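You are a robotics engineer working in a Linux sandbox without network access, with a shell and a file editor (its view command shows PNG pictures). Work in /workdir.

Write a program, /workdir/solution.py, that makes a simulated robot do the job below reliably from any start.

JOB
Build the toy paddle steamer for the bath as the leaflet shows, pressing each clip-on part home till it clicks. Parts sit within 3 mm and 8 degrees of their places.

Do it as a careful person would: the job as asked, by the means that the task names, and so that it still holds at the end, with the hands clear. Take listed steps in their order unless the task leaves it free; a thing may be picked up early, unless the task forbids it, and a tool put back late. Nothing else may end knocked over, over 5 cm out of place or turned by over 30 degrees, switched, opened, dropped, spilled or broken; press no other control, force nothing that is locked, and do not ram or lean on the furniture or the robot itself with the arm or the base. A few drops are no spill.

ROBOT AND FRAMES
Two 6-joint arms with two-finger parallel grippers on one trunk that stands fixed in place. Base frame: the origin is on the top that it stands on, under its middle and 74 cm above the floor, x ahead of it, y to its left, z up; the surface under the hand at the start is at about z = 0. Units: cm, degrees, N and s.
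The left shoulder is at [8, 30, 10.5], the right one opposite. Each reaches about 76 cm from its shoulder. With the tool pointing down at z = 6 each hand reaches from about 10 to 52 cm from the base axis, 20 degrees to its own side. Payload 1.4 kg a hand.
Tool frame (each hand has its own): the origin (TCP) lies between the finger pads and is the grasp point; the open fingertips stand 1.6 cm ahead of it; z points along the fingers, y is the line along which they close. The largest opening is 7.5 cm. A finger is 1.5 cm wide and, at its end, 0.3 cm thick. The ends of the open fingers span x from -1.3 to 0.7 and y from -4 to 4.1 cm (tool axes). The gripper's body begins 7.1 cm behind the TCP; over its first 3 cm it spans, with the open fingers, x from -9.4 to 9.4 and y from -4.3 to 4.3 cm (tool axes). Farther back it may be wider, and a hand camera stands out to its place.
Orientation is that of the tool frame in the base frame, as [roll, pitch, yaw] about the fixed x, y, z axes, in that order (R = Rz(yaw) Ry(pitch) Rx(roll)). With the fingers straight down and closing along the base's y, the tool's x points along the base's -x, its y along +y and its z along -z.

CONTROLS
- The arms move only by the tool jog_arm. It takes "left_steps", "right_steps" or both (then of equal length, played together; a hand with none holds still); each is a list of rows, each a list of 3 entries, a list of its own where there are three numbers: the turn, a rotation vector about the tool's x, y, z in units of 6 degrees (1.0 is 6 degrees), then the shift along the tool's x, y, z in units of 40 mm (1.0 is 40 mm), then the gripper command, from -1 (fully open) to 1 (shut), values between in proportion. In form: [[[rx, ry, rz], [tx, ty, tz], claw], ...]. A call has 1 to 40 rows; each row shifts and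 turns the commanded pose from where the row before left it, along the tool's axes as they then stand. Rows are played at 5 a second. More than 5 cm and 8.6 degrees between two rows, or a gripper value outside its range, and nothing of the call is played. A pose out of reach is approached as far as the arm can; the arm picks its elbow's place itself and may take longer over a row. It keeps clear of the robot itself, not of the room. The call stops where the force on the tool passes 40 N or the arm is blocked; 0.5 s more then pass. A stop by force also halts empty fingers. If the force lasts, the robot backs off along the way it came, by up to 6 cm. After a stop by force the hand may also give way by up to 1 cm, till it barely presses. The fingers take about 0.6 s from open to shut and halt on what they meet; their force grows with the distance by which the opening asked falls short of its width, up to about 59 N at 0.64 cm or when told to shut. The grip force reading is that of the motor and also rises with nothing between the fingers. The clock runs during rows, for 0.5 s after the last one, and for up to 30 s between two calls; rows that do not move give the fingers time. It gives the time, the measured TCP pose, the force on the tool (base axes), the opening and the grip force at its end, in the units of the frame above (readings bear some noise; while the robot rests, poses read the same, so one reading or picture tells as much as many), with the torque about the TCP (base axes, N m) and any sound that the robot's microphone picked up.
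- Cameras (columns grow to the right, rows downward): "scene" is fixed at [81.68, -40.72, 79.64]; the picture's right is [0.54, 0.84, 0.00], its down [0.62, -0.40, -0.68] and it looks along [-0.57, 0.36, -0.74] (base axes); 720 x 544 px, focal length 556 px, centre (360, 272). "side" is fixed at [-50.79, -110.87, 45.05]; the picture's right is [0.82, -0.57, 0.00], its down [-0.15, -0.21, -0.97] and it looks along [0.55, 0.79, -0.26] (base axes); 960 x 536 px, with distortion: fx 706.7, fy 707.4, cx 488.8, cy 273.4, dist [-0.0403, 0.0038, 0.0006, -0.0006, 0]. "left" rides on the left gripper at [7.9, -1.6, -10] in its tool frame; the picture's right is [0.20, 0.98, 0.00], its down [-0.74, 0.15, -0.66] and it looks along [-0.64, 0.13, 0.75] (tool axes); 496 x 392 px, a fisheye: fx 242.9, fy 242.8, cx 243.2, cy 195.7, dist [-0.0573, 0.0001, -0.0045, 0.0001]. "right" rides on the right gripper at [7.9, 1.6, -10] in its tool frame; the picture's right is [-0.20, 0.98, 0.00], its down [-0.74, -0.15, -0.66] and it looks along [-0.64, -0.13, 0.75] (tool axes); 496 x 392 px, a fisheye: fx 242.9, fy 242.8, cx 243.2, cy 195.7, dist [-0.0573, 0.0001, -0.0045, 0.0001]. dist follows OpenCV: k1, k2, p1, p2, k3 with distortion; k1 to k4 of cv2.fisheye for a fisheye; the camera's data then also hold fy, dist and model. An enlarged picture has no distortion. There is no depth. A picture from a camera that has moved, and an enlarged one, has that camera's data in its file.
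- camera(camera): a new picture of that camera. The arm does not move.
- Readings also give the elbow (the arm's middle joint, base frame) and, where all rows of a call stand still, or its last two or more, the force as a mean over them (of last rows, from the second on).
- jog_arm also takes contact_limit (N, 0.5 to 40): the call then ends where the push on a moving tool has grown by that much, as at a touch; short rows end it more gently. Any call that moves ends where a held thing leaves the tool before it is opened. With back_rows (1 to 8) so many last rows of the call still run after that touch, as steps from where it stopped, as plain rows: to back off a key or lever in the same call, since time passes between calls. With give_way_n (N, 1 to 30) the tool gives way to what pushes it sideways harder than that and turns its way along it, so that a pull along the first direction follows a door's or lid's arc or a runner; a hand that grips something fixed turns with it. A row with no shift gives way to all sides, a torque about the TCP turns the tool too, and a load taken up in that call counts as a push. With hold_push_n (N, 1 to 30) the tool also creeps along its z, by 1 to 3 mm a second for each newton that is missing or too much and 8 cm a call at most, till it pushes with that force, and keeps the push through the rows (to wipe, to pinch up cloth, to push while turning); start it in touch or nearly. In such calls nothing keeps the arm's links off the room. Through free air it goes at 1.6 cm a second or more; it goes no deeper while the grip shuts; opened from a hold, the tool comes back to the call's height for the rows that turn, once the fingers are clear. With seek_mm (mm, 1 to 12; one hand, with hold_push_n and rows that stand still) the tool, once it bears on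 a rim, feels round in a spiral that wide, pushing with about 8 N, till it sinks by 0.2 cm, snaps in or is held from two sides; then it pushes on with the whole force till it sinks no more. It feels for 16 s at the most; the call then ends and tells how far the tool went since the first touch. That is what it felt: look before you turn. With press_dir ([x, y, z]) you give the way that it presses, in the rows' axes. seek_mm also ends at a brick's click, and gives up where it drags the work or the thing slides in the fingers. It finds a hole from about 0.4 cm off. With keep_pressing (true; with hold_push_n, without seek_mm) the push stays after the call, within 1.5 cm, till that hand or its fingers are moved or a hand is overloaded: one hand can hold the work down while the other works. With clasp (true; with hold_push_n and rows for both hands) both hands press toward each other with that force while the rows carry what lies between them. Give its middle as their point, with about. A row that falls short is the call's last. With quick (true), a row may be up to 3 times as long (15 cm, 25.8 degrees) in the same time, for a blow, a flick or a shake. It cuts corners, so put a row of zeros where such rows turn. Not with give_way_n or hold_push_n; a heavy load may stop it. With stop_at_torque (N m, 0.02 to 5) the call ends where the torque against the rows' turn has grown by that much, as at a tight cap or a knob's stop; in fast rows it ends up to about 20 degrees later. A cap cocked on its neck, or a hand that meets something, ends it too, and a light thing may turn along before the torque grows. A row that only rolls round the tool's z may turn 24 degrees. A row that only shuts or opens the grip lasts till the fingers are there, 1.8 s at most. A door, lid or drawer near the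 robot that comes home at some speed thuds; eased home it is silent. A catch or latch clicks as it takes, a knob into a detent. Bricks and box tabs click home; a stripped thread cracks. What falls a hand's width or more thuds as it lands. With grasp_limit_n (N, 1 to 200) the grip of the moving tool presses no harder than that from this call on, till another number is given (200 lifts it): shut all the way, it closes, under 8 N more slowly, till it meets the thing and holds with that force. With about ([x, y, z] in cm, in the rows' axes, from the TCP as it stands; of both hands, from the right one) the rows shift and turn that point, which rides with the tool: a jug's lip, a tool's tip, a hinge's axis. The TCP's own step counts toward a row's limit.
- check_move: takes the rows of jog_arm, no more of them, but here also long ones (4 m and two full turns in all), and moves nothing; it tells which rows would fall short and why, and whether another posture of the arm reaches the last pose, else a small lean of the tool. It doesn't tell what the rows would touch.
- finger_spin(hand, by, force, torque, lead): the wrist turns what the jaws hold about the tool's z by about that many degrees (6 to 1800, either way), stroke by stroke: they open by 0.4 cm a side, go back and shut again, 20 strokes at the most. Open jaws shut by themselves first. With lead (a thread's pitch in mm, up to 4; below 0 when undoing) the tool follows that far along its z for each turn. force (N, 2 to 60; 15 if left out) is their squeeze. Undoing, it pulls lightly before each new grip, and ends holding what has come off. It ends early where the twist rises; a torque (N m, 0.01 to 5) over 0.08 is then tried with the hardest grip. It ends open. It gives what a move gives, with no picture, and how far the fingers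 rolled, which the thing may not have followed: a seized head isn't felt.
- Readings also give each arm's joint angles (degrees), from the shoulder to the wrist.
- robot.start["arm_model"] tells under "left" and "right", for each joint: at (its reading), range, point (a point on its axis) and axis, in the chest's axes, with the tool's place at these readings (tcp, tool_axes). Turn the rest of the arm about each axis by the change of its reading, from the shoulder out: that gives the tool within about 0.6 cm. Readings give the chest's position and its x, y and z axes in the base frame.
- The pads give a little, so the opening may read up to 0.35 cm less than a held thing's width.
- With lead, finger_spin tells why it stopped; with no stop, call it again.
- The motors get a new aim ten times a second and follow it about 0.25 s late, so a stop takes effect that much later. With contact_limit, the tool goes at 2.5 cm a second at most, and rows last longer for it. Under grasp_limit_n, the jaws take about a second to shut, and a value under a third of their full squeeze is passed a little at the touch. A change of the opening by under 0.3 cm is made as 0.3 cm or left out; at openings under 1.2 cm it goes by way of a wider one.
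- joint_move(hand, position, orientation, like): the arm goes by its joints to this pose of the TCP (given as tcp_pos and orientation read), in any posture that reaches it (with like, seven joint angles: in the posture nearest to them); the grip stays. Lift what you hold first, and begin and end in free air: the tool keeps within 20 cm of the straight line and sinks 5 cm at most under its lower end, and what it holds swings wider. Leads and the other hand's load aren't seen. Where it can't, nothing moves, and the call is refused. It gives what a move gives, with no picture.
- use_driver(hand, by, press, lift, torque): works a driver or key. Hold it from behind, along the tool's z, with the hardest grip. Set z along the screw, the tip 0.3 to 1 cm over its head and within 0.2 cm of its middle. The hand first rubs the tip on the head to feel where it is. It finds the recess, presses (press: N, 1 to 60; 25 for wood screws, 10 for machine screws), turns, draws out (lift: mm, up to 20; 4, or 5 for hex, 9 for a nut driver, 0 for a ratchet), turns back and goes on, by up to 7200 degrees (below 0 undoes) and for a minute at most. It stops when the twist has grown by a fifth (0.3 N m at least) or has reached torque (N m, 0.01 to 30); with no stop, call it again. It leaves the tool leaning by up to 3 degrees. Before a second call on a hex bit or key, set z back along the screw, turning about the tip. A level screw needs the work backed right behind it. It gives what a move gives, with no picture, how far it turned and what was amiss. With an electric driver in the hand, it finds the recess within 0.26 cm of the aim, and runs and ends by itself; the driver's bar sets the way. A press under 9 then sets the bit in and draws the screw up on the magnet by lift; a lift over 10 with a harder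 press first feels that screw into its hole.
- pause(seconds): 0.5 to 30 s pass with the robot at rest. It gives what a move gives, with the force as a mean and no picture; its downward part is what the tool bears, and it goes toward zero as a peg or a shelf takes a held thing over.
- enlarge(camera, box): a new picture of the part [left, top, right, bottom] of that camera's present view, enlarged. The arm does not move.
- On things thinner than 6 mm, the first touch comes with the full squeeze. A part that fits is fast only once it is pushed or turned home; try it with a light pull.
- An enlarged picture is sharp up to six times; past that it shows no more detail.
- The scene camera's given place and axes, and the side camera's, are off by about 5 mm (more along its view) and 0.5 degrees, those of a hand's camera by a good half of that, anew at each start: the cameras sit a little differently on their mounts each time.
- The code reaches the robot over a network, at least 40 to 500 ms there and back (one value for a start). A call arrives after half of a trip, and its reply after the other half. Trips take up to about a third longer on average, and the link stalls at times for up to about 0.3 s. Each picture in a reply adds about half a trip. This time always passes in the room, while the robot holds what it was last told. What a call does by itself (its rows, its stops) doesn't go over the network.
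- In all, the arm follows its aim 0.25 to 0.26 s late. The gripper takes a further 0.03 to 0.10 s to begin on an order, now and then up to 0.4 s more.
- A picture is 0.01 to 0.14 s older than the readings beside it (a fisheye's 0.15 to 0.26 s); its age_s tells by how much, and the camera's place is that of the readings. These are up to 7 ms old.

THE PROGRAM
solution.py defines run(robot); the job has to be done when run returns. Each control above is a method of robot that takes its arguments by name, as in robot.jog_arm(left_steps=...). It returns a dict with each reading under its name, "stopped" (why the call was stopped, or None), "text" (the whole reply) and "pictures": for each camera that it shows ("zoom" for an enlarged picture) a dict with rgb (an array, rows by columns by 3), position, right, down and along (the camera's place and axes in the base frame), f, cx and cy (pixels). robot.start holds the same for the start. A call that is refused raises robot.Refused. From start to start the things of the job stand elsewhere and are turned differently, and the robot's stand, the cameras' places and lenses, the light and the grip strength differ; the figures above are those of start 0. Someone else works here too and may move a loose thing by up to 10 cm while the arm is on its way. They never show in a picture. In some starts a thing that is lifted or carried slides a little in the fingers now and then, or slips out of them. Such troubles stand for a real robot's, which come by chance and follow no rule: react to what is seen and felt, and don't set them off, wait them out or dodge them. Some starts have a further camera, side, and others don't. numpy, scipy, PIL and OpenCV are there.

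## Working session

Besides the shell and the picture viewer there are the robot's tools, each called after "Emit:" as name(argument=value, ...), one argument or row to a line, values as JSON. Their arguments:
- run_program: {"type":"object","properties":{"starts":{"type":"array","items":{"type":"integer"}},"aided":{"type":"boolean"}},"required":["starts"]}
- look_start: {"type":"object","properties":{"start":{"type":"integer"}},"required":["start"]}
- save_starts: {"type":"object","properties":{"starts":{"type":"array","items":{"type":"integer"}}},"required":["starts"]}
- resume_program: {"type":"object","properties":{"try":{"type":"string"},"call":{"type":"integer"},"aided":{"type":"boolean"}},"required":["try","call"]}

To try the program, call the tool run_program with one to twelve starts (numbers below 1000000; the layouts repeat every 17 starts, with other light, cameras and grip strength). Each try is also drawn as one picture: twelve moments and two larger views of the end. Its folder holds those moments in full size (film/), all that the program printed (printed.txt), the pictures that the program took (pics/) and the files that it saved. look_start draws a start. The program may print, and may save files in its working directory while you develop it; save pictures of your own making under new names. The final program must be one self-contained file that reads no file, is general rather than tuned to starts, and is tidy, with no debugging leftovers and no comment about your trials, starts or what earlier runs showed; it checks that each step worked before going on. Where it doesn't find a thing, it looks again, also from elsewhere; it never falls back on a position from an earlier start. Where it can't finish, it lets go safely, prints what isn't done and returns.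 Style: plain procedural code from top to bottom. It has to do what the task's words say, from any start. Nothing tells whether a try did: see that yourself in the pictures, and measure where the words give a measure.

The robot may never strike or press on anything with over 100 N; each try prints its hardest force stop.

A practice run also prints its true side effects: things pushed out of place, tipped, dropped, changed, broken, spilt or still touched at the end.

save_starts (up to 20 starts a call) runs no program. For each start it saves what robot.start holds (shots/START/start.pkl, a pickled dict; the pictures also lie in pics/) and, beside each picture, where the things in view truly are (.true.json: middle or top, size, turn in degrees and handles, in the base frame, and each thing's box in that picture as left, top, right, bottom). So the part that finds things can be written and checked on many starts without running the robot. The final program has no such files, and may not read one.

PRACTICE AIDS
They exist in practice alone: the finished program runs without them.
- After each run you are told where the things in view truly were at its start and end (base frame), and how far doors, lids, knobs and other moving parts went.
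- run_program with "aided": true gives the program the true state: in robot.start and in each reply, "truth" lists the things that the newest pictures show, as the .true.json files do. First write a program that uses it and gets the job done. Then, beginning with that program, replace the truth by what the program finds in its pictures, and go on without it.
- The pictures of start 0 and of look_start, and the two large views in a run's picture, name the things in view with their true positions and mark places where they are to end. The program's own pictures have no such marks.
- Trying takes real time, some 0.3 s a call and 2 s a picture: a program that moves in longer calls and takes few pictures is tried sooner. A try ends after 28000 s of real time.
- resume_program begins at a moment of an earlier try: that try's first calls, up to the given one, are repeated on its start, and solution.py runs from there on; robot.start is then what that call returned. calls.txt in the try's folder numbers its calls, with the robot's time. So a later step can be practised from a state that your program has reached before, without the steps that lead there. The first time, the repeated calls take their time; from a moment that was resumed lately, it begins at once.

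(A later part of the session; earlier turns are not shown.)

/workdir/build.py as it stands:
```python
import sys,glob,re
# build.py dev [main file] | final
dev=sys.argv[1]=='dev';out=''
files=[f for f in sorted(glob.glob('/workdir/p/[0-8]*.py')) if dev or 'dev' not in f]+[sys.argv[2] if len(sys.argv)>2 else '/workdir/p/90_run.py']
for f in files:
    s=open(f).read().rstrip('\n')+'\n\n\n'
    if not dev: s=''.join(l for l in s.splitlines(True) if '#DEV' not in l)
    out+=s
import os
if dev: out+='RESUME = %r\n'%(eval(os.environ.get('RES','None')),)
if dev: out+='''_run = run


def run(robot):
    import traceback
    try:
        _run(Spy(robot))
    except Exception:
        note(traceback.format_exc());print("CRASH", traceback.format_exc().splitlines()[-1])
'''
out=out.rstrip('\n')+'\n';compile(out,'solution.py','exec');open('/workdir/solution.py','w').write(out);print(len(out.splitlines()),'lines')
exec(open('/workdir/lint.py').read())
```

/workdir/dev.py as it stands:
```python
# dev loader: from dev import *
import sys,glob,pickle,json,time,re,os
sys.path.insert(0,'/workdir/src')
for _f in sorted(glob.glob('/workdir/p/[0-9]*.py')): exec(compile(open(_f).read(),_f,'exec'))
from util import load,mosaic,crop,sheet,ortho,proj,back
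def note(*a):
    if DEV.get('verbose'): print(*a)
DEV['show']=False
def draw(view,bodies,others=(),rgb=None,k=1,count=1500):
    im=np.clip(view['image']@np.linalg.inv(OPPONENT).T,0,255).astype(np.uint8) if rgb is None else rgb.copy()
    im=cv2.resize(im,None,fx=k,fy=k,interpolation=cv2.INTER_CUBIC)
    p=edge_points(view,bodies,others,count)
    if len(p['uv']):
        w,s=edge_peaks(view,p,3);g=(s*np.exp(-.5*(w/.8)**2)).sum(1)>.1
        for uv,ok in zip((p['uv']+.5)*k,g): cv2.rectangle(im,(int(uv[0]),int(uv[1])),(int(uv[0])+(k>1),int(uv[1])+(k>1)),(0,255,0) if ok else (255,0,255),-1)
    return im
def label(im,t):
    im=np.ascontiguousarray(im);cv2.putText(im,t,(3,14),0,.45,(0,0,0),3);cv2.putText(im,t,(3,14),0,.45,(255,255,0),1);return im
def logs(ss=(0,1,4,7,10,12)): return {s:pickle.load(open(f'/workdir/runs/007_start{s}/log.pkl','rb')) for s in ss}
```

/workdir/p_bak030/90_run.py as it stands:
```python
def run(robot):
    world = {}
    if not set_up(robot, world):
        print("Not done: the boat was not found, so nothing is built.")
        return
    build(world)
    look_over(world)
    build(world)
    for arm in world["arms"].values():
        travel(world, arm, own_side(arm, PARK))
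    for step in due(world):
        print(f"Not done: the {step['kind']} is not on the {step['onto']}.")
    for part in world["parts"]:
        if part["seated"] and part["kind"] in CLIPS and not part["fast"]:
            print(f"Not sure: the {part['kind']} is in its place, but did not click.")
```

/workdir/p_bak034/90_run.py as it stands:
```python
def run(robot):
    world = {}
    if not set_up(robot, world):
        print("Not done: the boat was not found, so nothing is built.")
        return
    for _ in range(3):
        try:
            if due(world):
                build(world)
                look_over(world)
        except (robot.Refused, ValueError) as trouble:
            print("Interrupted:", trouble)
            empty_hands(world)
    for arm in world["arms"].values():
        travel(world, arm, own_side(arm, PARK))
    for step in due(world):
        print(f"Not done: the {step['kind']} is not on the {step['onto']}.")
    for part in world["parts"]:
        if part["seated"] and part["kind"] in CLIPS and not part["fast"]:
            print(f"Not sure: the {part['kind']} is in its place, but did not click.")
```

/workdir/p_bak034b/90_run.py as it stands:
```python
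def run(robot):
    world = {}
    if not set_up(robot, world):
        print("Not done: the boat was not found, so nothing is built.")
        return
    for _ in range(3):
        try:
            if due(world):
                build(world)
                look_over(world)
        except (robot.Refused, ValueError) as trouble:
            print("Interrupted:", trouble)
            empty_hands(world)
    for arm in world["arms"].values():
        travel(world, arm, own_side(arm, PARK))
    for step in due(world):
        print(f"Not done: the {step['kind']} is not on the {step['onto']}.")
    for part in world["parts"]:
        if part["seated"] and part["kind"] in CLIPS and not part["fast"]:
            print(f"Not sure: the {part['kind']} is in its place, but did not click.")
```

```bash
cd /workdir && cat p/80_job.py p/90_run.py
```

```text
# ---------------------------------------------------------------- the job

def last_step(part):
    return [step for step in LEAFLET if step["kind"] == part["kind"]][-1]


def put_aside(world, part):
    """Moves a loose part to a free spot. Tells whether there was a way to try."""
    move = plan_move(world, part, last_step(part), True)
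    if move:
        carry(world, move)
    return bool(move)


def lies_under(world, part, steps):
    """Tells whether a loose part lies where the part of one of these steps has to go, or beneath it."""
    points = apply(part["T"], skin(part["kind"])[:6000])[:, :2]
    return any(KDTree(apply(seat_of(world, step), skin(step["kind"])[:6000])[:, :2]).query(points)[0].min() < 0.4
               for step in steps)


def save_from_the_boat(world, step):
    """Moves the later parts aside that the growing boat would cover, or make hard to take."""
    for part in loose_parts(world):
        if part["T"] is not None and part["kind"] != step["kind"] and part["moves"] < 3:
            x, y, _ = apply(inv(world["boat"]), middle_of(part["kind"], part["T"]))
            later = take_price(world, part, room(world, part, last_step(part))) if abs(x) < 18 and y > -12 else 0
            if (later > 3 and later > take_price(world, part, room(world, part)) + 1.2
                    or lies_under(world, part, LEAFLET[:LEAFLET.index(last_step(part))])):
                put_aside(world, part)


def clear_the_way(world, part, step, price):
    """Moves a loose part aside that keeps this one from being put on for less than the price. Tells if it did."""
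    ends = middle_of(part["kind"], part["T"]), seat_of(world, step)[:3, 3]
    near = [(norm(ends - middle_of(p["kind"], p["T"])).min() - SHAPES[p["kind"]]["radius"], p)
            for p in loose_parts(world) if p is not part and p["moves"] < 3]
    near = [p for distance, p in sorted(near, key=lambda pair: pair[0])[:5] if distance < 13]
    for gone in [[p] for p in near] + [near]:
        rest = dict(world, parts=[p for p in world["parts"] if not any(p is other for other in gone)])
        freed = plan_move(rest, part, step)
        if freed and freed["price"] < price and any(put_aside(world, other) for other in gone):
            return True
    return False


def find_again(world, part):
    """Looks for a part whose place isn't known: round its last place first, then everywhere."""
    kind, last = part["kind"], part["last"]
    note("FIND", kind, last)  #DEV
    part["last"] = None
    for choice in range(3 if last is not None else 0):
        if part["T"] is None:
            point = np.r_[last[:2], min(last[2], room(world)["layers"][cells(CORNER, CELLS, last)][0] + 1)]
            arm = view_from_above(world, point, 6, choice)
            for place in [point] + sightings(world, arm, kind, point):
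                score, _, T = identify(world, arm, [kind], place, 1.5, True)
                if score > SURE:
                    part["T"] = T
                    return
                if score > FAINT:
                    world["leads"].append((score, kind, middle_of(kind, T)))
            follow_leads(world)
    if last is None:
        sort_out(world, part)
    for lookouts in (LOOKOUTS, MORE_LOOKOUTS):
        for arm in world["arms"].values():
            if part["T"] is None:
                survey(world, arm, lookouts, True)
                follow_leads(world)


def inspect(world, part, choice):
    """Finds the poses of a part and its neighbours anew, from a clear view."""
    kind, before = part["kind"], part["T"]
    point = middle_of(kind, before)
    arm = view_from_above(world, point, SHAPES[kind]["radius"], choice)
    look_round(world, arm, point, part)
    part["T"] = None
    score, _, T = identify(world, arm, [kind], point, 1.2, True)
    part["T"] = T if score > GOOD else before
    look_at(world, arm, part, 0.5)


def candidates(world, step):
    """The loose parts that may serve for a step. Lost parts are looked for first."""
    for part in missing(world):
        if part["T"] is None and (part["last"] is not None or part["kind"] == step["kind"] and part["searches"] < 2):
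            part["searches"] += part["last"] is None
            find_again(world, part)
    for part in loose_parts(world):
        if part["kind"] == step["kind"] == "ballast":
            right_side_up(world, part)
    blocking = [part for part in loose_parts(world) if lies_under(world, part, [step])]
    for part in blocking:
        if part["kind"] != step["kind"] and part["T"] is not None:
            put_aside(world, part)
    return ([part for part in blocking if part["kind"] == step["kind"] and part["T"] is not None]
            or [part for part in loose_parts(world) if part["kind"] == step["kind"]])


def look_over(world):
    """Tells whether the parts that only stand loose in or on the boat, and can be seen, are still in their places."""
    note("STEP", 19, "look_over")  #DEV
    seated = [part for part in world["parts"] if part["seated"]]
    kinds = ("barrel", "ring") if any(part["kind"] == "deck" for part in seated) else ("motor", "ballast", "shaft")
    for part in seated:
        if part["kind"] in kinds:
            arm = view_from_above(world, middle_of(part["kind"], part["T"]), SHAPES[part["kind"]]["radius"])
            part["seated"] = is_on(world, arm, part, part["T"])
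    return all(part["seated"] for part in seated)


def do_step(world, step):
    """Gets a part of the step's kind onto its seat, and home if it clips on. Gives that part, or nothing."""
    looks, seatings = 0, 0
    for _ in range(16):
        parts = candidates(world, step)
        moves = [plan_move(world, part, step) for part in parts]
        move = min(filter(None, moves), key=lambda move: move["price"], default=None)
        price = move["price"] if move else np.inf
        if price > 11 and any(clear_the_way(world, part, step, min(price - 3, 30)) for part in parts):
            continue
        if move:
            part = move["part"]
            carry(world, move)
            if part["seated"] and step["kind"] in CLIPS and not part["fast"]:
                press_home(world, part)
                seatings += 1
                part["seated"] &= part["fast"] or seatings > 1
            if part["seated"]:
                return part
            if step["kind"] == "deck" and move["last"] and not look_over(world):
                return None
        elif looks == 6:
            return None
        else:
            note("NO PLAN", step["kind"])  #DEV
            if parts and not (looks % 2 and drag(world, parts[looks // 2 % len(parts)])):
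                inspect(world, parts[looks // 2 % len(parts)], looks // 2)
            looks += 1
    return None


def due(world):
    """The leaflet's steps whose seats are still empty."""
    return [step for step in LEAFLET if not any(
        part["seated"] and part["kind"] == step["kind"] and norm((part["T"] - seat_of(world, step))[:2, 3]) < 1
        for part in world["parts"])]


def build(world):
    """Does the steps that are due in the leaflet's order, and stops at one that fails."""
    for step in due(world):
        k = LEAFLET.index(step)  #DEV
        if RESUME and not RESUME[1] <= k < RESUME[2]: continue  #DEV
        save(world, "w%02d%s.pkl" % (k, "b" * os.path.exists("w%02d.pkl" % k)))  #DEV
        note("STEP", k, step["kind"], "rss", rss())  #DEV
        if step["kind"] in ("motor", "cabin", "guard"):
            save_from_the_boat(world, step)
        DEV["limit"] = DEV["call"] + 600 if "call" in DEV else 1e9  #DEV
        done = do_step(world, step)
        DEV["limit"] = 1e9  #DEV
        note("RESULT", step["kind"], bool(done), "fast", done and done["fast"], world["snap"])  #DEV
        if not done:
            return


def empty_hands(world):
    """Lifts the hands clear, and sets down what they hold."""
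    for arm in world["arms"].values():
        rise_by(arm, 4)
        if arm["held"]:
            put_back(world, arm["move"])


def run(robot):
    world = {}
    DEV["world"] = world; world["arms"] = {"left": dict(reply=robot.start)}  #DEV
    if RESUME: world = restore(robot, RESUME[0])  #DEV
    if RESUME: globals()["set_up"] = lambda *a: True  #DEV
    if not set_up(robot, world):
        print("Not done: the boat was not found, so nothing is built.")
        return
    for _ in range(3):
        try:
            if due(world):
                build(world)
                look_over(world)
        except (robot.Refused, ValueError) as trouble:
            print("Interrupted:", trouble)
            import traceback; note(traceback.format_exc())  #DEV
            empty_hands(world)
        if RESUME: break  #DEV
    save(world, "w19.pkl"); portrait(world)  #DEV
    for arm in world["arms"].values():
        travel(world, arm, own_side(arm, PARK))
    for step in due(world):
        print(f"Not done: the {step['kind']} is not on the {step['onto']}.")
    for part in world["parts"]:
        if part["seated"] and part["kind"] in CLIPS and not part["fast"]:
            print(f"Not sure: the {part['kind']} is in its place, but did not click.")
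```

```bash
cd /workdir && cp -r p p_bak035 && python build.py dev && timeout 500 python t19.py 11 12 2>&1 | tail -50; ls STOP 2>/dev/null
```

```text
2911 lines
11 35s ['177276'] moto:[deck]r7(4>4)[funnel]r6(24>20)l3(3>19) ball:l8(0>0)l6(40>50)r3(4>4) cabi:r3(4>4)r2(10>9) guar:r6(34>54)r2(4>4)
Traceback (most recent call last):
  File "/workdir/t19.py", line 38, in <module>
    part=do_step(w,step)
  File "/workdir/p/80_job.py", line 139, in do_step
    if parts and not (looks % 2 and drag(world, parts[looks // 2 % len(parts)])):
                                    ~~~~^^^^^^^^^^^^^^^^^^^^^^^^^^^^^^^^^^^^^^^
  File "/workdir/p/75_drag.py", line 33, in drag
    make_way(world, arm)
    ~~~~~~~~^^^^^^^^^^^^
  File "/workdir/p/55_survey.py", line 202, in make_way
    travel(world, other, own_side(other, PARK))
    ~~~~~~^^^^^^^^^^^^^^^^^^^^^^^^^^^^^^^^^^^^^
  File "/workdir/p/45_room.py", line 181, in travel
    if arm["adrift"]:
       ~~~^^^^^^^^^^
KeyError: 'adrift'
```

```bash
cd /workdir && cat t19.py; cat p/75_drag.py
```

```text
# offline run of the planner: t19.py [layouts] [-k kinds]
from cmp import *
import dev
a=sys.argv[1:];kinds=None
if '-k' in a: kinds=a[a.index('-k')+1].split(',');a=a[:a.index('-k')]
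def fixed(s):
    w=W(s);tr=truth(s);P=[];B=[]
    for a_ in w['arms'].values(): a_['world']=w
    for p in w['parts']: p['failed']=0;p['moves']=0
    bad={(2,'ballast'):(36.2,13.4,2.1),(7,'roof'):(49.8,-42.3,1.3),(13,'roof'):(38.2,-55.7,1.7),(15,'roof'):(52,-36.3,1.7)}
    for p in w['parts'][1:]:
        if (s,p['kind']) in bad: p['T']=shift(*(np.array(bad[s,p['kind']])-SHAPES[p['kind']]['middle']))
        c=middle_of(p['kind'],p['T']);ts=[t for t in tr if NAMES.get(t['name'])==p['kind']]
        t=min(ts,key=lambda t:norm(c-t['centre'])) if ts else None
        if t and norm(c-t['centre'])<5: P.append(p);B.append(t['centre'])
    hx=37.45 if s==0 else 42.45;hy=w['boat'][1,3];hy=np.round((hy+7.5)/5)*5-7.53
    M=w['boat']@inv(pose(rz(-90),(hx,hy,.9)))
    for p,b in zip(P,B): p['T']=shift(*(apply(M,b)-middle_of(p['kind'],p['T'])))@p['T']
    return w
def lean(T): return np.degrees(np.arccos(min(-T[2,2],1)))
txt=['']
def carry(w,m):
    p=m['part'];p['moves']+=1
    txt[0]+='%s%s%.0f(%d>%d)'%('' if p['kind']==txt[1] else '['+p['kind']+']',m['arm']['hand'][0],m['price'],lean(m['start']@m['grasp']),lean(m['end']@m['grasp']))
    p['T']=m['end'];p['seated']=m['last']
dev.carry=carry

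dev.inspect=lambda *a: txt.__setitem__(0,txt[0]+'?')
dev.right_side_up=lambda *a: None
if __name__=='__main__':
 for s in [int(x) for x in a] or range(17):
    w=fixed(s);out=[];t0=time.process_time();w['ground']=fixed_heights(w)
    for p in w['parts']: p.update(fast=True,searches=0,last=None)
    for step in LEAFLET:
        txt[:]=['',step['kind']];part=None
        if not kinds and step['kind'] in ('motor','cabin','guard'): save_from_the_boat(w,step)
        if not kinds or step['kind'] in kinds:
            part=do_step(w,step)
            if not part: txt[0]+='NONE'
        part=part or [p for p in w['parts'] if p['kind']==step['kind'] and not p['seated']][0]
        if 'NONE' in txt[0]: txt[0]+=str(np.round(middle_of(part['kind'],part['T']),0))
        part['T'],part['seated']=seat_of(w,step),True
        if txt[0].count('(')>1 or 'NONE' in txt[0] or '?' in txt[0] or kinds and txt[0]: out.append(step['kind'][:4]+':'+txt[0])
# ---------------------------------------------------------------- sliding a part out of a corner

def plan_drag(world, part):
    """A way to slide a part by its top to where it can be taken: arm, tool's pose, point of contact and shift."""
    kind, field = part["kind"], room(world, part)
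    points, middle = apply(part["T"], skin(kind)[:400]), middle_of(kind, part["T"])
    apart = norm((points - middle)[:, :2])
    point = np.r_[middle[:2], points[apart < apart.min() + 0.4, 2].max()]
    ground, ways, plans = cv2.erode(field["layers"][..., 0], np.ones((3, 3), np.uint8)), [], []
    for heading in range(0, 360, 30):
        for length in (2.5, 5, 8, 12):
            way = length * world["boat"][:3, :3] @ rz(heading)[:, 0]
            moved = points + np.linspace(0, 1, 25)[:, None, None] * way
            rub = (ground[cells(CORNER, CELLS, moved)] > moved[..., 2] + 0.15).mean(1)
            if rub.max() > rub[0] + 0.02:
                break
            ways.append((take_price(world, dict(part, T=shift(*way) @ part["T"]), field) + 0.1 * length, way))
    for arm in world["arms"].values():
        tools = np.array([pose(R, point - R @ (TIP - np.clip(2.4 * R[2], -0.6, 0.6) * (1, 0, 0)))
                          for R in pointing(arm, point)])
        for price, way in sorted(ways, key=lambda pair: pair[0])[:12]:
            prices = np.max([hand_prices(arm, field, shift(*share * way) @ tools, np.zeros(len(tools)), 2.5)
                             for share in (0, 0.33, 0.67, 1)], 0)
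            plans.append((price + prices.min(), arm, tools[prices.argmin()], point, way))
    return [plan[1:] for plan in sorted(plans, key=lambda plan: plan[0])[:6] if plan[0] < np.inf]


def drag(world, part):
    """Slides a part that can't be taken to a better place, with a fingertip on its top. Tells whether it tried."""
    kind, planned = part["kind"], part["T"]
    for arm, goal, point, way in plan_drag(world, part):
        note("PUSH", kind, arm["hand"], way, "tool z", goal[:3, 2], posture(arm, goal))  #DEV
        make_way(world, arm)
        if not allowed(arm, goal) or not hover(world, arm, goal, 3, 2):
            continue
        look_round(world, arm, point, part)
        for reach in (0.8, 0.3, 0.3):
            look_at(world, arm, part, reach)
            if part["T"] is None or not alike(kind, part["T"], planned, 1.5, 20):
                return True
            off = middle_of(kind, part["T"]) - middle_of(kind, planned)
            come_down(arm, shift(*off + UP) @ goal)
        jog(arm, [], 0, rest=3)
        if feel_down(arm, shift(*off) @ goal, -1.0, 0.25):
            start, push = tool(arm), 1.5 * unit(way) - 3 * UP
            for done in np.linspace(0, 1, int(norm(way)) + 2)[:, None] * way:
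                if not bear(arm, shift(*done) @ start, point + done, push, 0.4) or norm(arm["force"][:2]) > 20:
                    break
                note("      drag", (tool(arm) - start)[:3, 3] - done, arm["force"])  #DEV
            part.update(T=shift(*(tool(arm) - start)[:2, 3], 0) @ part["T"], failed=0)
        rise_by(arm, 4)
        jog(arm, [], 2, rest=2)
        look_at(world, arm, part, 1.5)
        return True
    return False
```

```bash
cd /workdir && cat p/60_grasp.py
```

```text
# ---------------------------------------------------------------- choosing how to take and turn a part

# Where a part may be pinched: the point, the turn about z of the closing line from y, and the width there.
BITES = dict(
    motor=[((0, 0, z), turn, width) for z in (1.6, 2.3) for turn, width in ((0, 2.8), (90, 3.2))],
    ballast=[((0, 0, 1.19), 0, 2.58)],
    shaft=[((0, 0, 0), 90, 1.7)],
    deck=[((0.4, 0, 1.0), 0, 3.93)],
    mast=[((0, 0, 4.5), 0, 1.19), ((0, 0, 7.0), 0, 0.69)],
    lantern=[((0, 0, 2.6), 0, 1.7), ((0, 0, 1.4), 0, 1.37)],
    barrel=[((0, 0, 1.29), 0, 1.7), ((0, 0, 1.75), 0, 1.7)],
    knob=[((0, 0, 2.15), 0, 0.55), ((0, 0, 2.09), 90, 2.8), ((0, 0, 0.75), 90, 1.2), ((0, 0, 0.75), 0, 1.2)],
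    cabin=[((x, 0, 1.9), 0, 4.9) for x in (-1.5, 0, 1.5)],
    guard=[((0, 0, 1.1), 0, 2.3), ((0, 0, 2.7), 90, 0.88), ((0, 0, 2.7), 0, 0.88)],
    wheelhouse=[((0, 0, 1.3), 0, 3.38), ((0, 0, 1.3), 90, 2.58)],
    funnel=[((0, 0, 2.3), 0, 2.05), ((0, 0, 3.4), 0, 2.09)],
    ring=[((0, 0, 0.39), 0, 2.59)],
    roof=[((0, 0, 0.42), 0, 3.58)],
    basket=[((0, 0, 0.9), 0, 2.28)],
    flag=[((0, 0, 1.1), turn, 1.39) for turn in (0, 30, -30, 45, -45, 60, -60)])

# Where a lying part may also be pinched between its top and its foot: the point and the width there.
END_BITES = dict(guard=((3.9, 0, 0.39), 0.78), funnel=((0, 0, 2.3), 4.6), lantern=((0, 0, 1.95), 3.9),
                 barrel=((0, 0, 1.3), 2.6), knob=((0, 0, 1.4), 2.8), flag=((0, 0, 1.0), 2.0),
                 basket=((0, 0, 0.75), 1.5))

# Points of the finger's pad in the tool's x and z, and how far each lies from the pad's edge.
PADS = ((0, 0.65, 0.62), (0, 1.0, 0.33), (0.28, 1.0, 0.33), (-0.55, 1.0, 0.33), (0.42, 1.14, 0.19), (-0.05, 1.14, 0.19),
        (-0.62, 1.14, 0.19))
ROOM_TO_TAKE, ROOM_TO_LEAVE = 1.0, 0.6
HOVER, RUN_UP = 0.35, 1.2


@cache
def grasps(kind):
    """The tool's poses in the part's frame, the width that each holds, and a price for being less sure.

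    The price also tells how narrowly the closing fingers pass the wider bits of the part.
    """
    bites, found = [(point, rz(turn), width, 0) for point, turn, width in BITES[kind]], []
    if kind in END_BITES:
        bites.append((END_BITES[kind][0], rx(90), END_BITES[kind][1], 1))
    for point, across, width, endwise in bites:
        beside = np.abs((skin(kind) - point) @ across[:, 1]) - width / 2
        wider = skin(kind)[(beside > 0.15) & (beside < 0.6)][:1500]
        for half in (rz(0),) if kind in ROUND and not endwise else (rz(0), rz(180)):
            for a in range(0, 15 if endwise and kind in ROUND else 360, 5):
                R = across @ half @ ry(a) if endwise else half @ across @ ry(a)
                for x, z, inset in PADS:
                    G = pose(R, point - R @ (x, 0, z))
                    u, _, w = (apply(inv(G), wider) - FINGER[0, 0] * UP).T
                    edges = w, u - FINGER[0, 2] + 0.05 * w, 0.78 * (FINGER[0, 1] - u) + 0.62 * w
                    past = np.max(edges, 0).min(initial=9)
                    if past > 0.05:
                        found.append((G, width, 0.22 / inset + 0.15 / width + 0.08 / past + 0.6 * endwise))
    return tuple(np.array(column) for column in zip(*found))


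@cache
def twins(kind):
    """The moves of a part in its own frame that make no difference to it."""
    turns = SYMMETRIES[kind]
    if kind in ROUND:
        turns = [R @ rz(a) for R in turns for a in range(0, 360, 15)]
    middle = SHAPES[kind]["middle"] * (0, 0, 1)
    return np.array([pose(R, middle - R @ middle) for R in turns])


def levelled(kind, T):
    """T, with a part that spins freely spun so that a line to close along is level."""
    if kind == "shaft":
        return T @ pose(ry(np.degrees(np.arctan2(T[2, 0], T[2, 2]))))
    if kind in ROUND:
        return T @ pose(rz(np.degrees(np.arctan2(T[2, 1], T[2, 0]))))
    return T


def crowding(world, tools):
    """How much nearer to the robot's shoulders or trunk the hand is at each pose than it safely may be."""
    shoulders = np.array([frames_of(arm)[0, :3, 3] for arm in world["arms"].values()])
    posts, palm = np.vstack([shoulders, shoulders.mean(0) - (6, 0, 0)]) - 3.5 * UP, tools[:, :3] @ (-3, 0, -8, 1)
    return np.maximum((16.5, 16.5, 13.5) - norm(palm[:, None] - posts), 0).max(1)


def hand_prices(arm, field, tools, openings, lift):
    """The price of having the hand at each pose and of lifting it from there; infinite where it can't be done."""
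    q, prices = posture(arm, tools), np.full(len(tools), np.inf)
    k = np.flatnonzero(leeway(arm, q) > 1)
    free = np.minimum(leeway(arm, q[k]), leeway(arm, posture(arm, shift(0, 0, lift) @ tools[k])))
    fits = (free > 1) & (hand_clearance(field, tools[k], openings[k], HAND[:16]) > 0.04)
    k, free = k[fits], free[fits]
    gap = np.minimum(hand_clearance(field, tools[k], openings[k]), arm_clearance(field, frames_of(arm, q[k])))
    k, free, gap = k[gap > 0.04], free[gap > 0.04], gap[gap > 0.04]
    far = np.maximum(norm(tools[k, :2, 3] - arm["shoulder"][:2, 3]) - 40, 0)
    prices[k] = (0.06 / gap + 2.5 / (free + 2) + 0.004 * far ** 2 + 0.4 * (1 + tools[k, 2, 2])
                 + 0.15 * crowding(arm["world"], tools[k]) ** 2)
    return prices


def seating_prices(arm, tools, point):
    """What is added where a part is to be seated at the point: for a low view, and for a push that bends the wrist."""
    sight = unit(point - (tools @ mount(arm))[:, :3, 3])
    lever = jacobian(arm, np.tile(point, (len(tools), 1)), posture(arm, tools))[:, 2, 3:]
    return 2.5 * (1 + sight[:, 2]) ** 2 + (lever ** 2).sum(1) / 200


def grip_prices(world, field, kind, poses, step=None):
    """For poses of a part that differ only in place and heading: the price of each grasp with each hand.

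    With a step, the poses are on its seat. Gives the prices and the twins that they hold for, by pose, hand and grasp.
    """
    G, width, price = grasps(kind)
    lift, spare = (step["entry"] + HOVER + RUN_UP, ROOM_TO_LEAVE) if step else (2.0, ROOM_TO_TAKE)
    T = (poses[0] @ twins(kind))[:, None] @ G
    twin, g = np.nonzero((T[..., 2, 2] < -0.2) & (np.abs(T[..., 2, 1]) < 0.6))
    T = T[twin, g]
    floor = -99 if step or len(poses) == 1 else apply(poses[0], SHAPES[kind]["V"])[:, 2].min()
    own = hand_clearance(own_field(kind, poses[0], floor), T, width[g] + ROOM_TO_TAKE)
    twin, g, T, own = (a[own > 0.03] for a in (twin, g, T, own))
    base = price[g] * (1.5 if step else 1) + (T[:, 2, 1] / 0.45) ** 2 + 0.02 / own
    prices, best = np.full((len(poses), 2, len(G)), np.inf, np.float32), np.zeros((len(poses), 2, len(G)), np.int8)
    for s, P in enumerate(poses):
        tools = P @ inv(poses[0]) @ T
        for h, arm in enumerate(world["arms"].values()):
            total = base + hand_prices(arm, field, tools, width[g] + spare, lift)
            order = np.flatnonzero(total < np.inf)
            if step:
                total[order] += seating_prices(arm, tools[order], P[:3, 3])
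            order = order[np.argsort(-total[order])]
            prices[s, h, g[order]], best[s, h, g[order]] = total[order], twin[order]
    return prices, best


# The directions in a part's frame that point up when it lies on its side.
LYING = dict(knob=[(0, 1, -0.225)], flag=[(0.204, 1, 0), (0.204, -1, 0)], lantern=[(1, 0, 0.065)],
             wheelhouse=[(0, 1, 0), (1, 0, 0)], cabin=[(0, 1, 0), (0, -1, 0)], guard=[(0, 1, 0)], motor=[(0, 1, 0)],
             shaft=[], deck=[], ring=[])


def rest_at(kind, R):
    """The pose, turned like this, in which a part touches a flat top at z = 0 over the origin."""
    return pose(R, -np.r_[(R @ (SHAPES[kind]["middle"] * UP))[:2], (SHAPES[kind]["V"] @ R[2]).min()])


def rests(kind):
    """The ways in which a part can stand or lie on a flat top: upright first."""
    return [levelled(kind, rest_at(kind, turn_between(unit(up), UP))) for up in [UP] + LYING.get(kind, [(1, 0, 0)])]


def free_spots(world, field, kind, shunned, number=9):
    """Flat, empty places on the board or the table where a part can be set down, spread well apart and from a point."""
    ring = RINGS[min(np.searchsorted(RINGS * CELL, SHAPES[kind]["radius"] + 1.2), len(RINGS) - 1)]
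    high = field["layers"][..., list(RINGS).index(ring)]
    low = cv2.erode(world["ground"], np.ones((2 * ring + 1, 2 * ring + 1), np.uint8))
    tall = cv2.distanceTransform((field["layers"][..., 0] < 1.8).astype(np.uint8), cv2.DIST_L2, 3) * CELL
    i, j = (5 * a for a in np.nonzero(((high - low < 0.02) & (high < 1))[::5, ::5]))
    spots = np.c_[CORNER + CELL * (np.c_[i, j] + 0.5), high[i, j]]
    reach = np.array([norm(spots[:, :2] - arm["shoulder"][:2, 3]) for arm in world["arms"].values()]).min(0)
    worth = np.minimum(tall[i, j], 7) - 0.25 * np.abs(reach - 34) + 2 * spots[:, 2]
    worth[(spots[:, 0] < 12) | (spots[:, 0] > 52) | (np.abs(apply(inv(world["boat"]), spots)[:, 0]) > 37)] = -99
    worth[tall[i, j] < SHAPES[kind]["radius"] + 1] = -99
    if shunned is not None:
        worth[norm(spots - shunned) < 12] = -99
    chosen = []
    while len(chosen) < number and len(worth) and worth.max() > -50:
        chosen.append(spots[worth.argmax()])
        worth[norm(spots - chosen[-1]) < 8] = -99
    return chosen


def near_spots(world, part, step):
    """Poses of a part as it lies, shifted and turned a little so that it is clear of all that is there at its step."""
    kind, field = part["kind"], room(world, part, step)
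    poses = [nudge(part["T"], np.r_[0, 0, np.radians(turn), length * rz(heading)[:, 0]], middle_of(kind, part["T"]))
             for length in (2, 4) for turn in (0, -15, 15) for heading in range(0, 360, 45)]
    return [T for T in poses if clearance(field, apply(T, skin(kind)[:3000]) + 1.3 * UP, 0) > 0.9][:8]


def stopovers(world, field, part, step, aside):
    """Yields groups of poses in which a part may be let go on its way, each with the step if they are on its pin."""
    kind = part["kind"]
    full = 360 // min(len(SYMMETRIES[kind]), 2)
    if kind in ("knob", "flag") and not aside:
        yield [seat_of(world, step) @ pose(rz(a)) for a in range(15, full, 15)], step
    spots = free_spots(world, field, kind, middle_of(kind, part["T"]) if aside else None)
    for k, rest in enumerate(rests(kind) if spots else ()):
        headings = range(0, 360, 20) if k else (0, 7) if kind in ROUND else range(0, full, 20)
        yield [pose(rz(a), spot) @ rest for spot in spots for a in headings], None
    near = near_spots(world, part, step) if aside and not spots else []
    if near:
        yield near, None


def plan_move(world, part, step, aside=False):
    """The first move of the cheapest way to get a part to its seat, with stopovers where they help; or nothing.

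    With aside, the part is only to be put out of the way, ready for its step. As a last resort, a part that leans is
    set down as it is, to fall flat.
    """
    kind, field = part["kind"], room(world, part)
    ends, steps, start = [seat_of(world, step)], [step], levelled(kind, part["T"])
    (take,), (taken,) = grip_prices(world, field, kind, [start])
    prices, placed = grip_prices(world, room(world, part, step) if aside else field, kind, ends, step)
    take, first = take + part["failed"], prices + (np.inf if aside else 0)
    if np.isinf(take.min()) or np.isinf(prices.min()):
        return None
    for poses, on_pin in stopovers(world, field, part, step, aside):
        if (take + first).min() < (5 if len(ends) == 1 else 11):
            break
        ends, steps = ends + poses, steps + [on_pin] * len(poses)
        prices, placed = (np.concatenate(both) for both in
                          zip((prices, placed), grip_prices(world, field, kind, poses, on_pin)))
        first = np.concatenate([prices[:1], prices[1:] + np.inf])
        for _ in range(3):
            first[1:] = prices[1:] + 0.5 + (prices[1:] + first.min(0)).min((1, 2), keepdims=True)
        first[0] += np.inf if aside else 0
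    poses = [pose(rz(a), spot) @ rest_at(kind, start[:3, :3]) for a in range(0, 360, 30)
             for spot in (free_spots(world, field, kind, None, 3) if np.isinf((take + first).min()) else ())]
    if poses and part["moves"] < 5:
        ends, steps = poses, [None] * len(poses)
        prices, placed = grip_prices(world, field, kind, poses)
        first = prices + 20
    total = take + first
    s, h, g = np.unravel_index(total.argmin(), total.shape)
    if np.isinf(total[s, h, g]):
        return None
    note("plan", kind, "take %.2f (best %.2f) put %.2f total %.2f (seat best %.2f)" % (take[h, g], take.min(), prices[s, h, g], total[s, h, g], prices[0].min()), "h", h, "g", g, grasps(kind)[1][g], "end", s + 999 * (steps[0] is None), len(ends), ends[s][:3, 3], ends[s][2, 2])  #DEV
    twin, arms = twins(kind)[placed[s, h, g]], list(world["arms"].values())
    return dict(part=part, arms=arms, arm=arms[h], number=g, grasp=twin @ grasps(kind)[0][g], width=grasps(kind)[1][g],
                start=start @ twins(kind)[taken[h, g]] @ inv(twin), end=ends[s], step=steps[s],
                last=s == 0 and steps[s] is step, price=total[s, h, g])


def seat_of(world, step):
    """The pose in which the step's part is home."""
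    return world["boat"] @ shift(*step["seat"])


def take_price(world, part, field):
    return grip_prices(world, field, part["kind"], [levelled(part["kind"], part["T"])])[0].min()
```

```bash
cd /workdir && sed -i 's/^dev.right_side_up=lambda \*a: None/dev.right_side_up=lambda *a: None\ndev.drag=lambda *a: txt.__setitem__(0,txt[0]+"D")/' t19.py && timeout 560 python t19.py 12 2>&1 | tail -50
```

```text
12 49s ['238452'] moto:[funnel]r7(45>45)l3(21>29) knob:l9(47>54)l2(9>9) cabi:r4(15>15)l2(15>14) guar:r6(32>50)l2(4>4) ring:?D??D??D?NONE[23. 33.  0.] flag:l18(2>1)r14(52>39)r3(34>34)
```

```bash
cd /workdir && python build.py dev && rm -f STOP
```

```text
2911 lines
```

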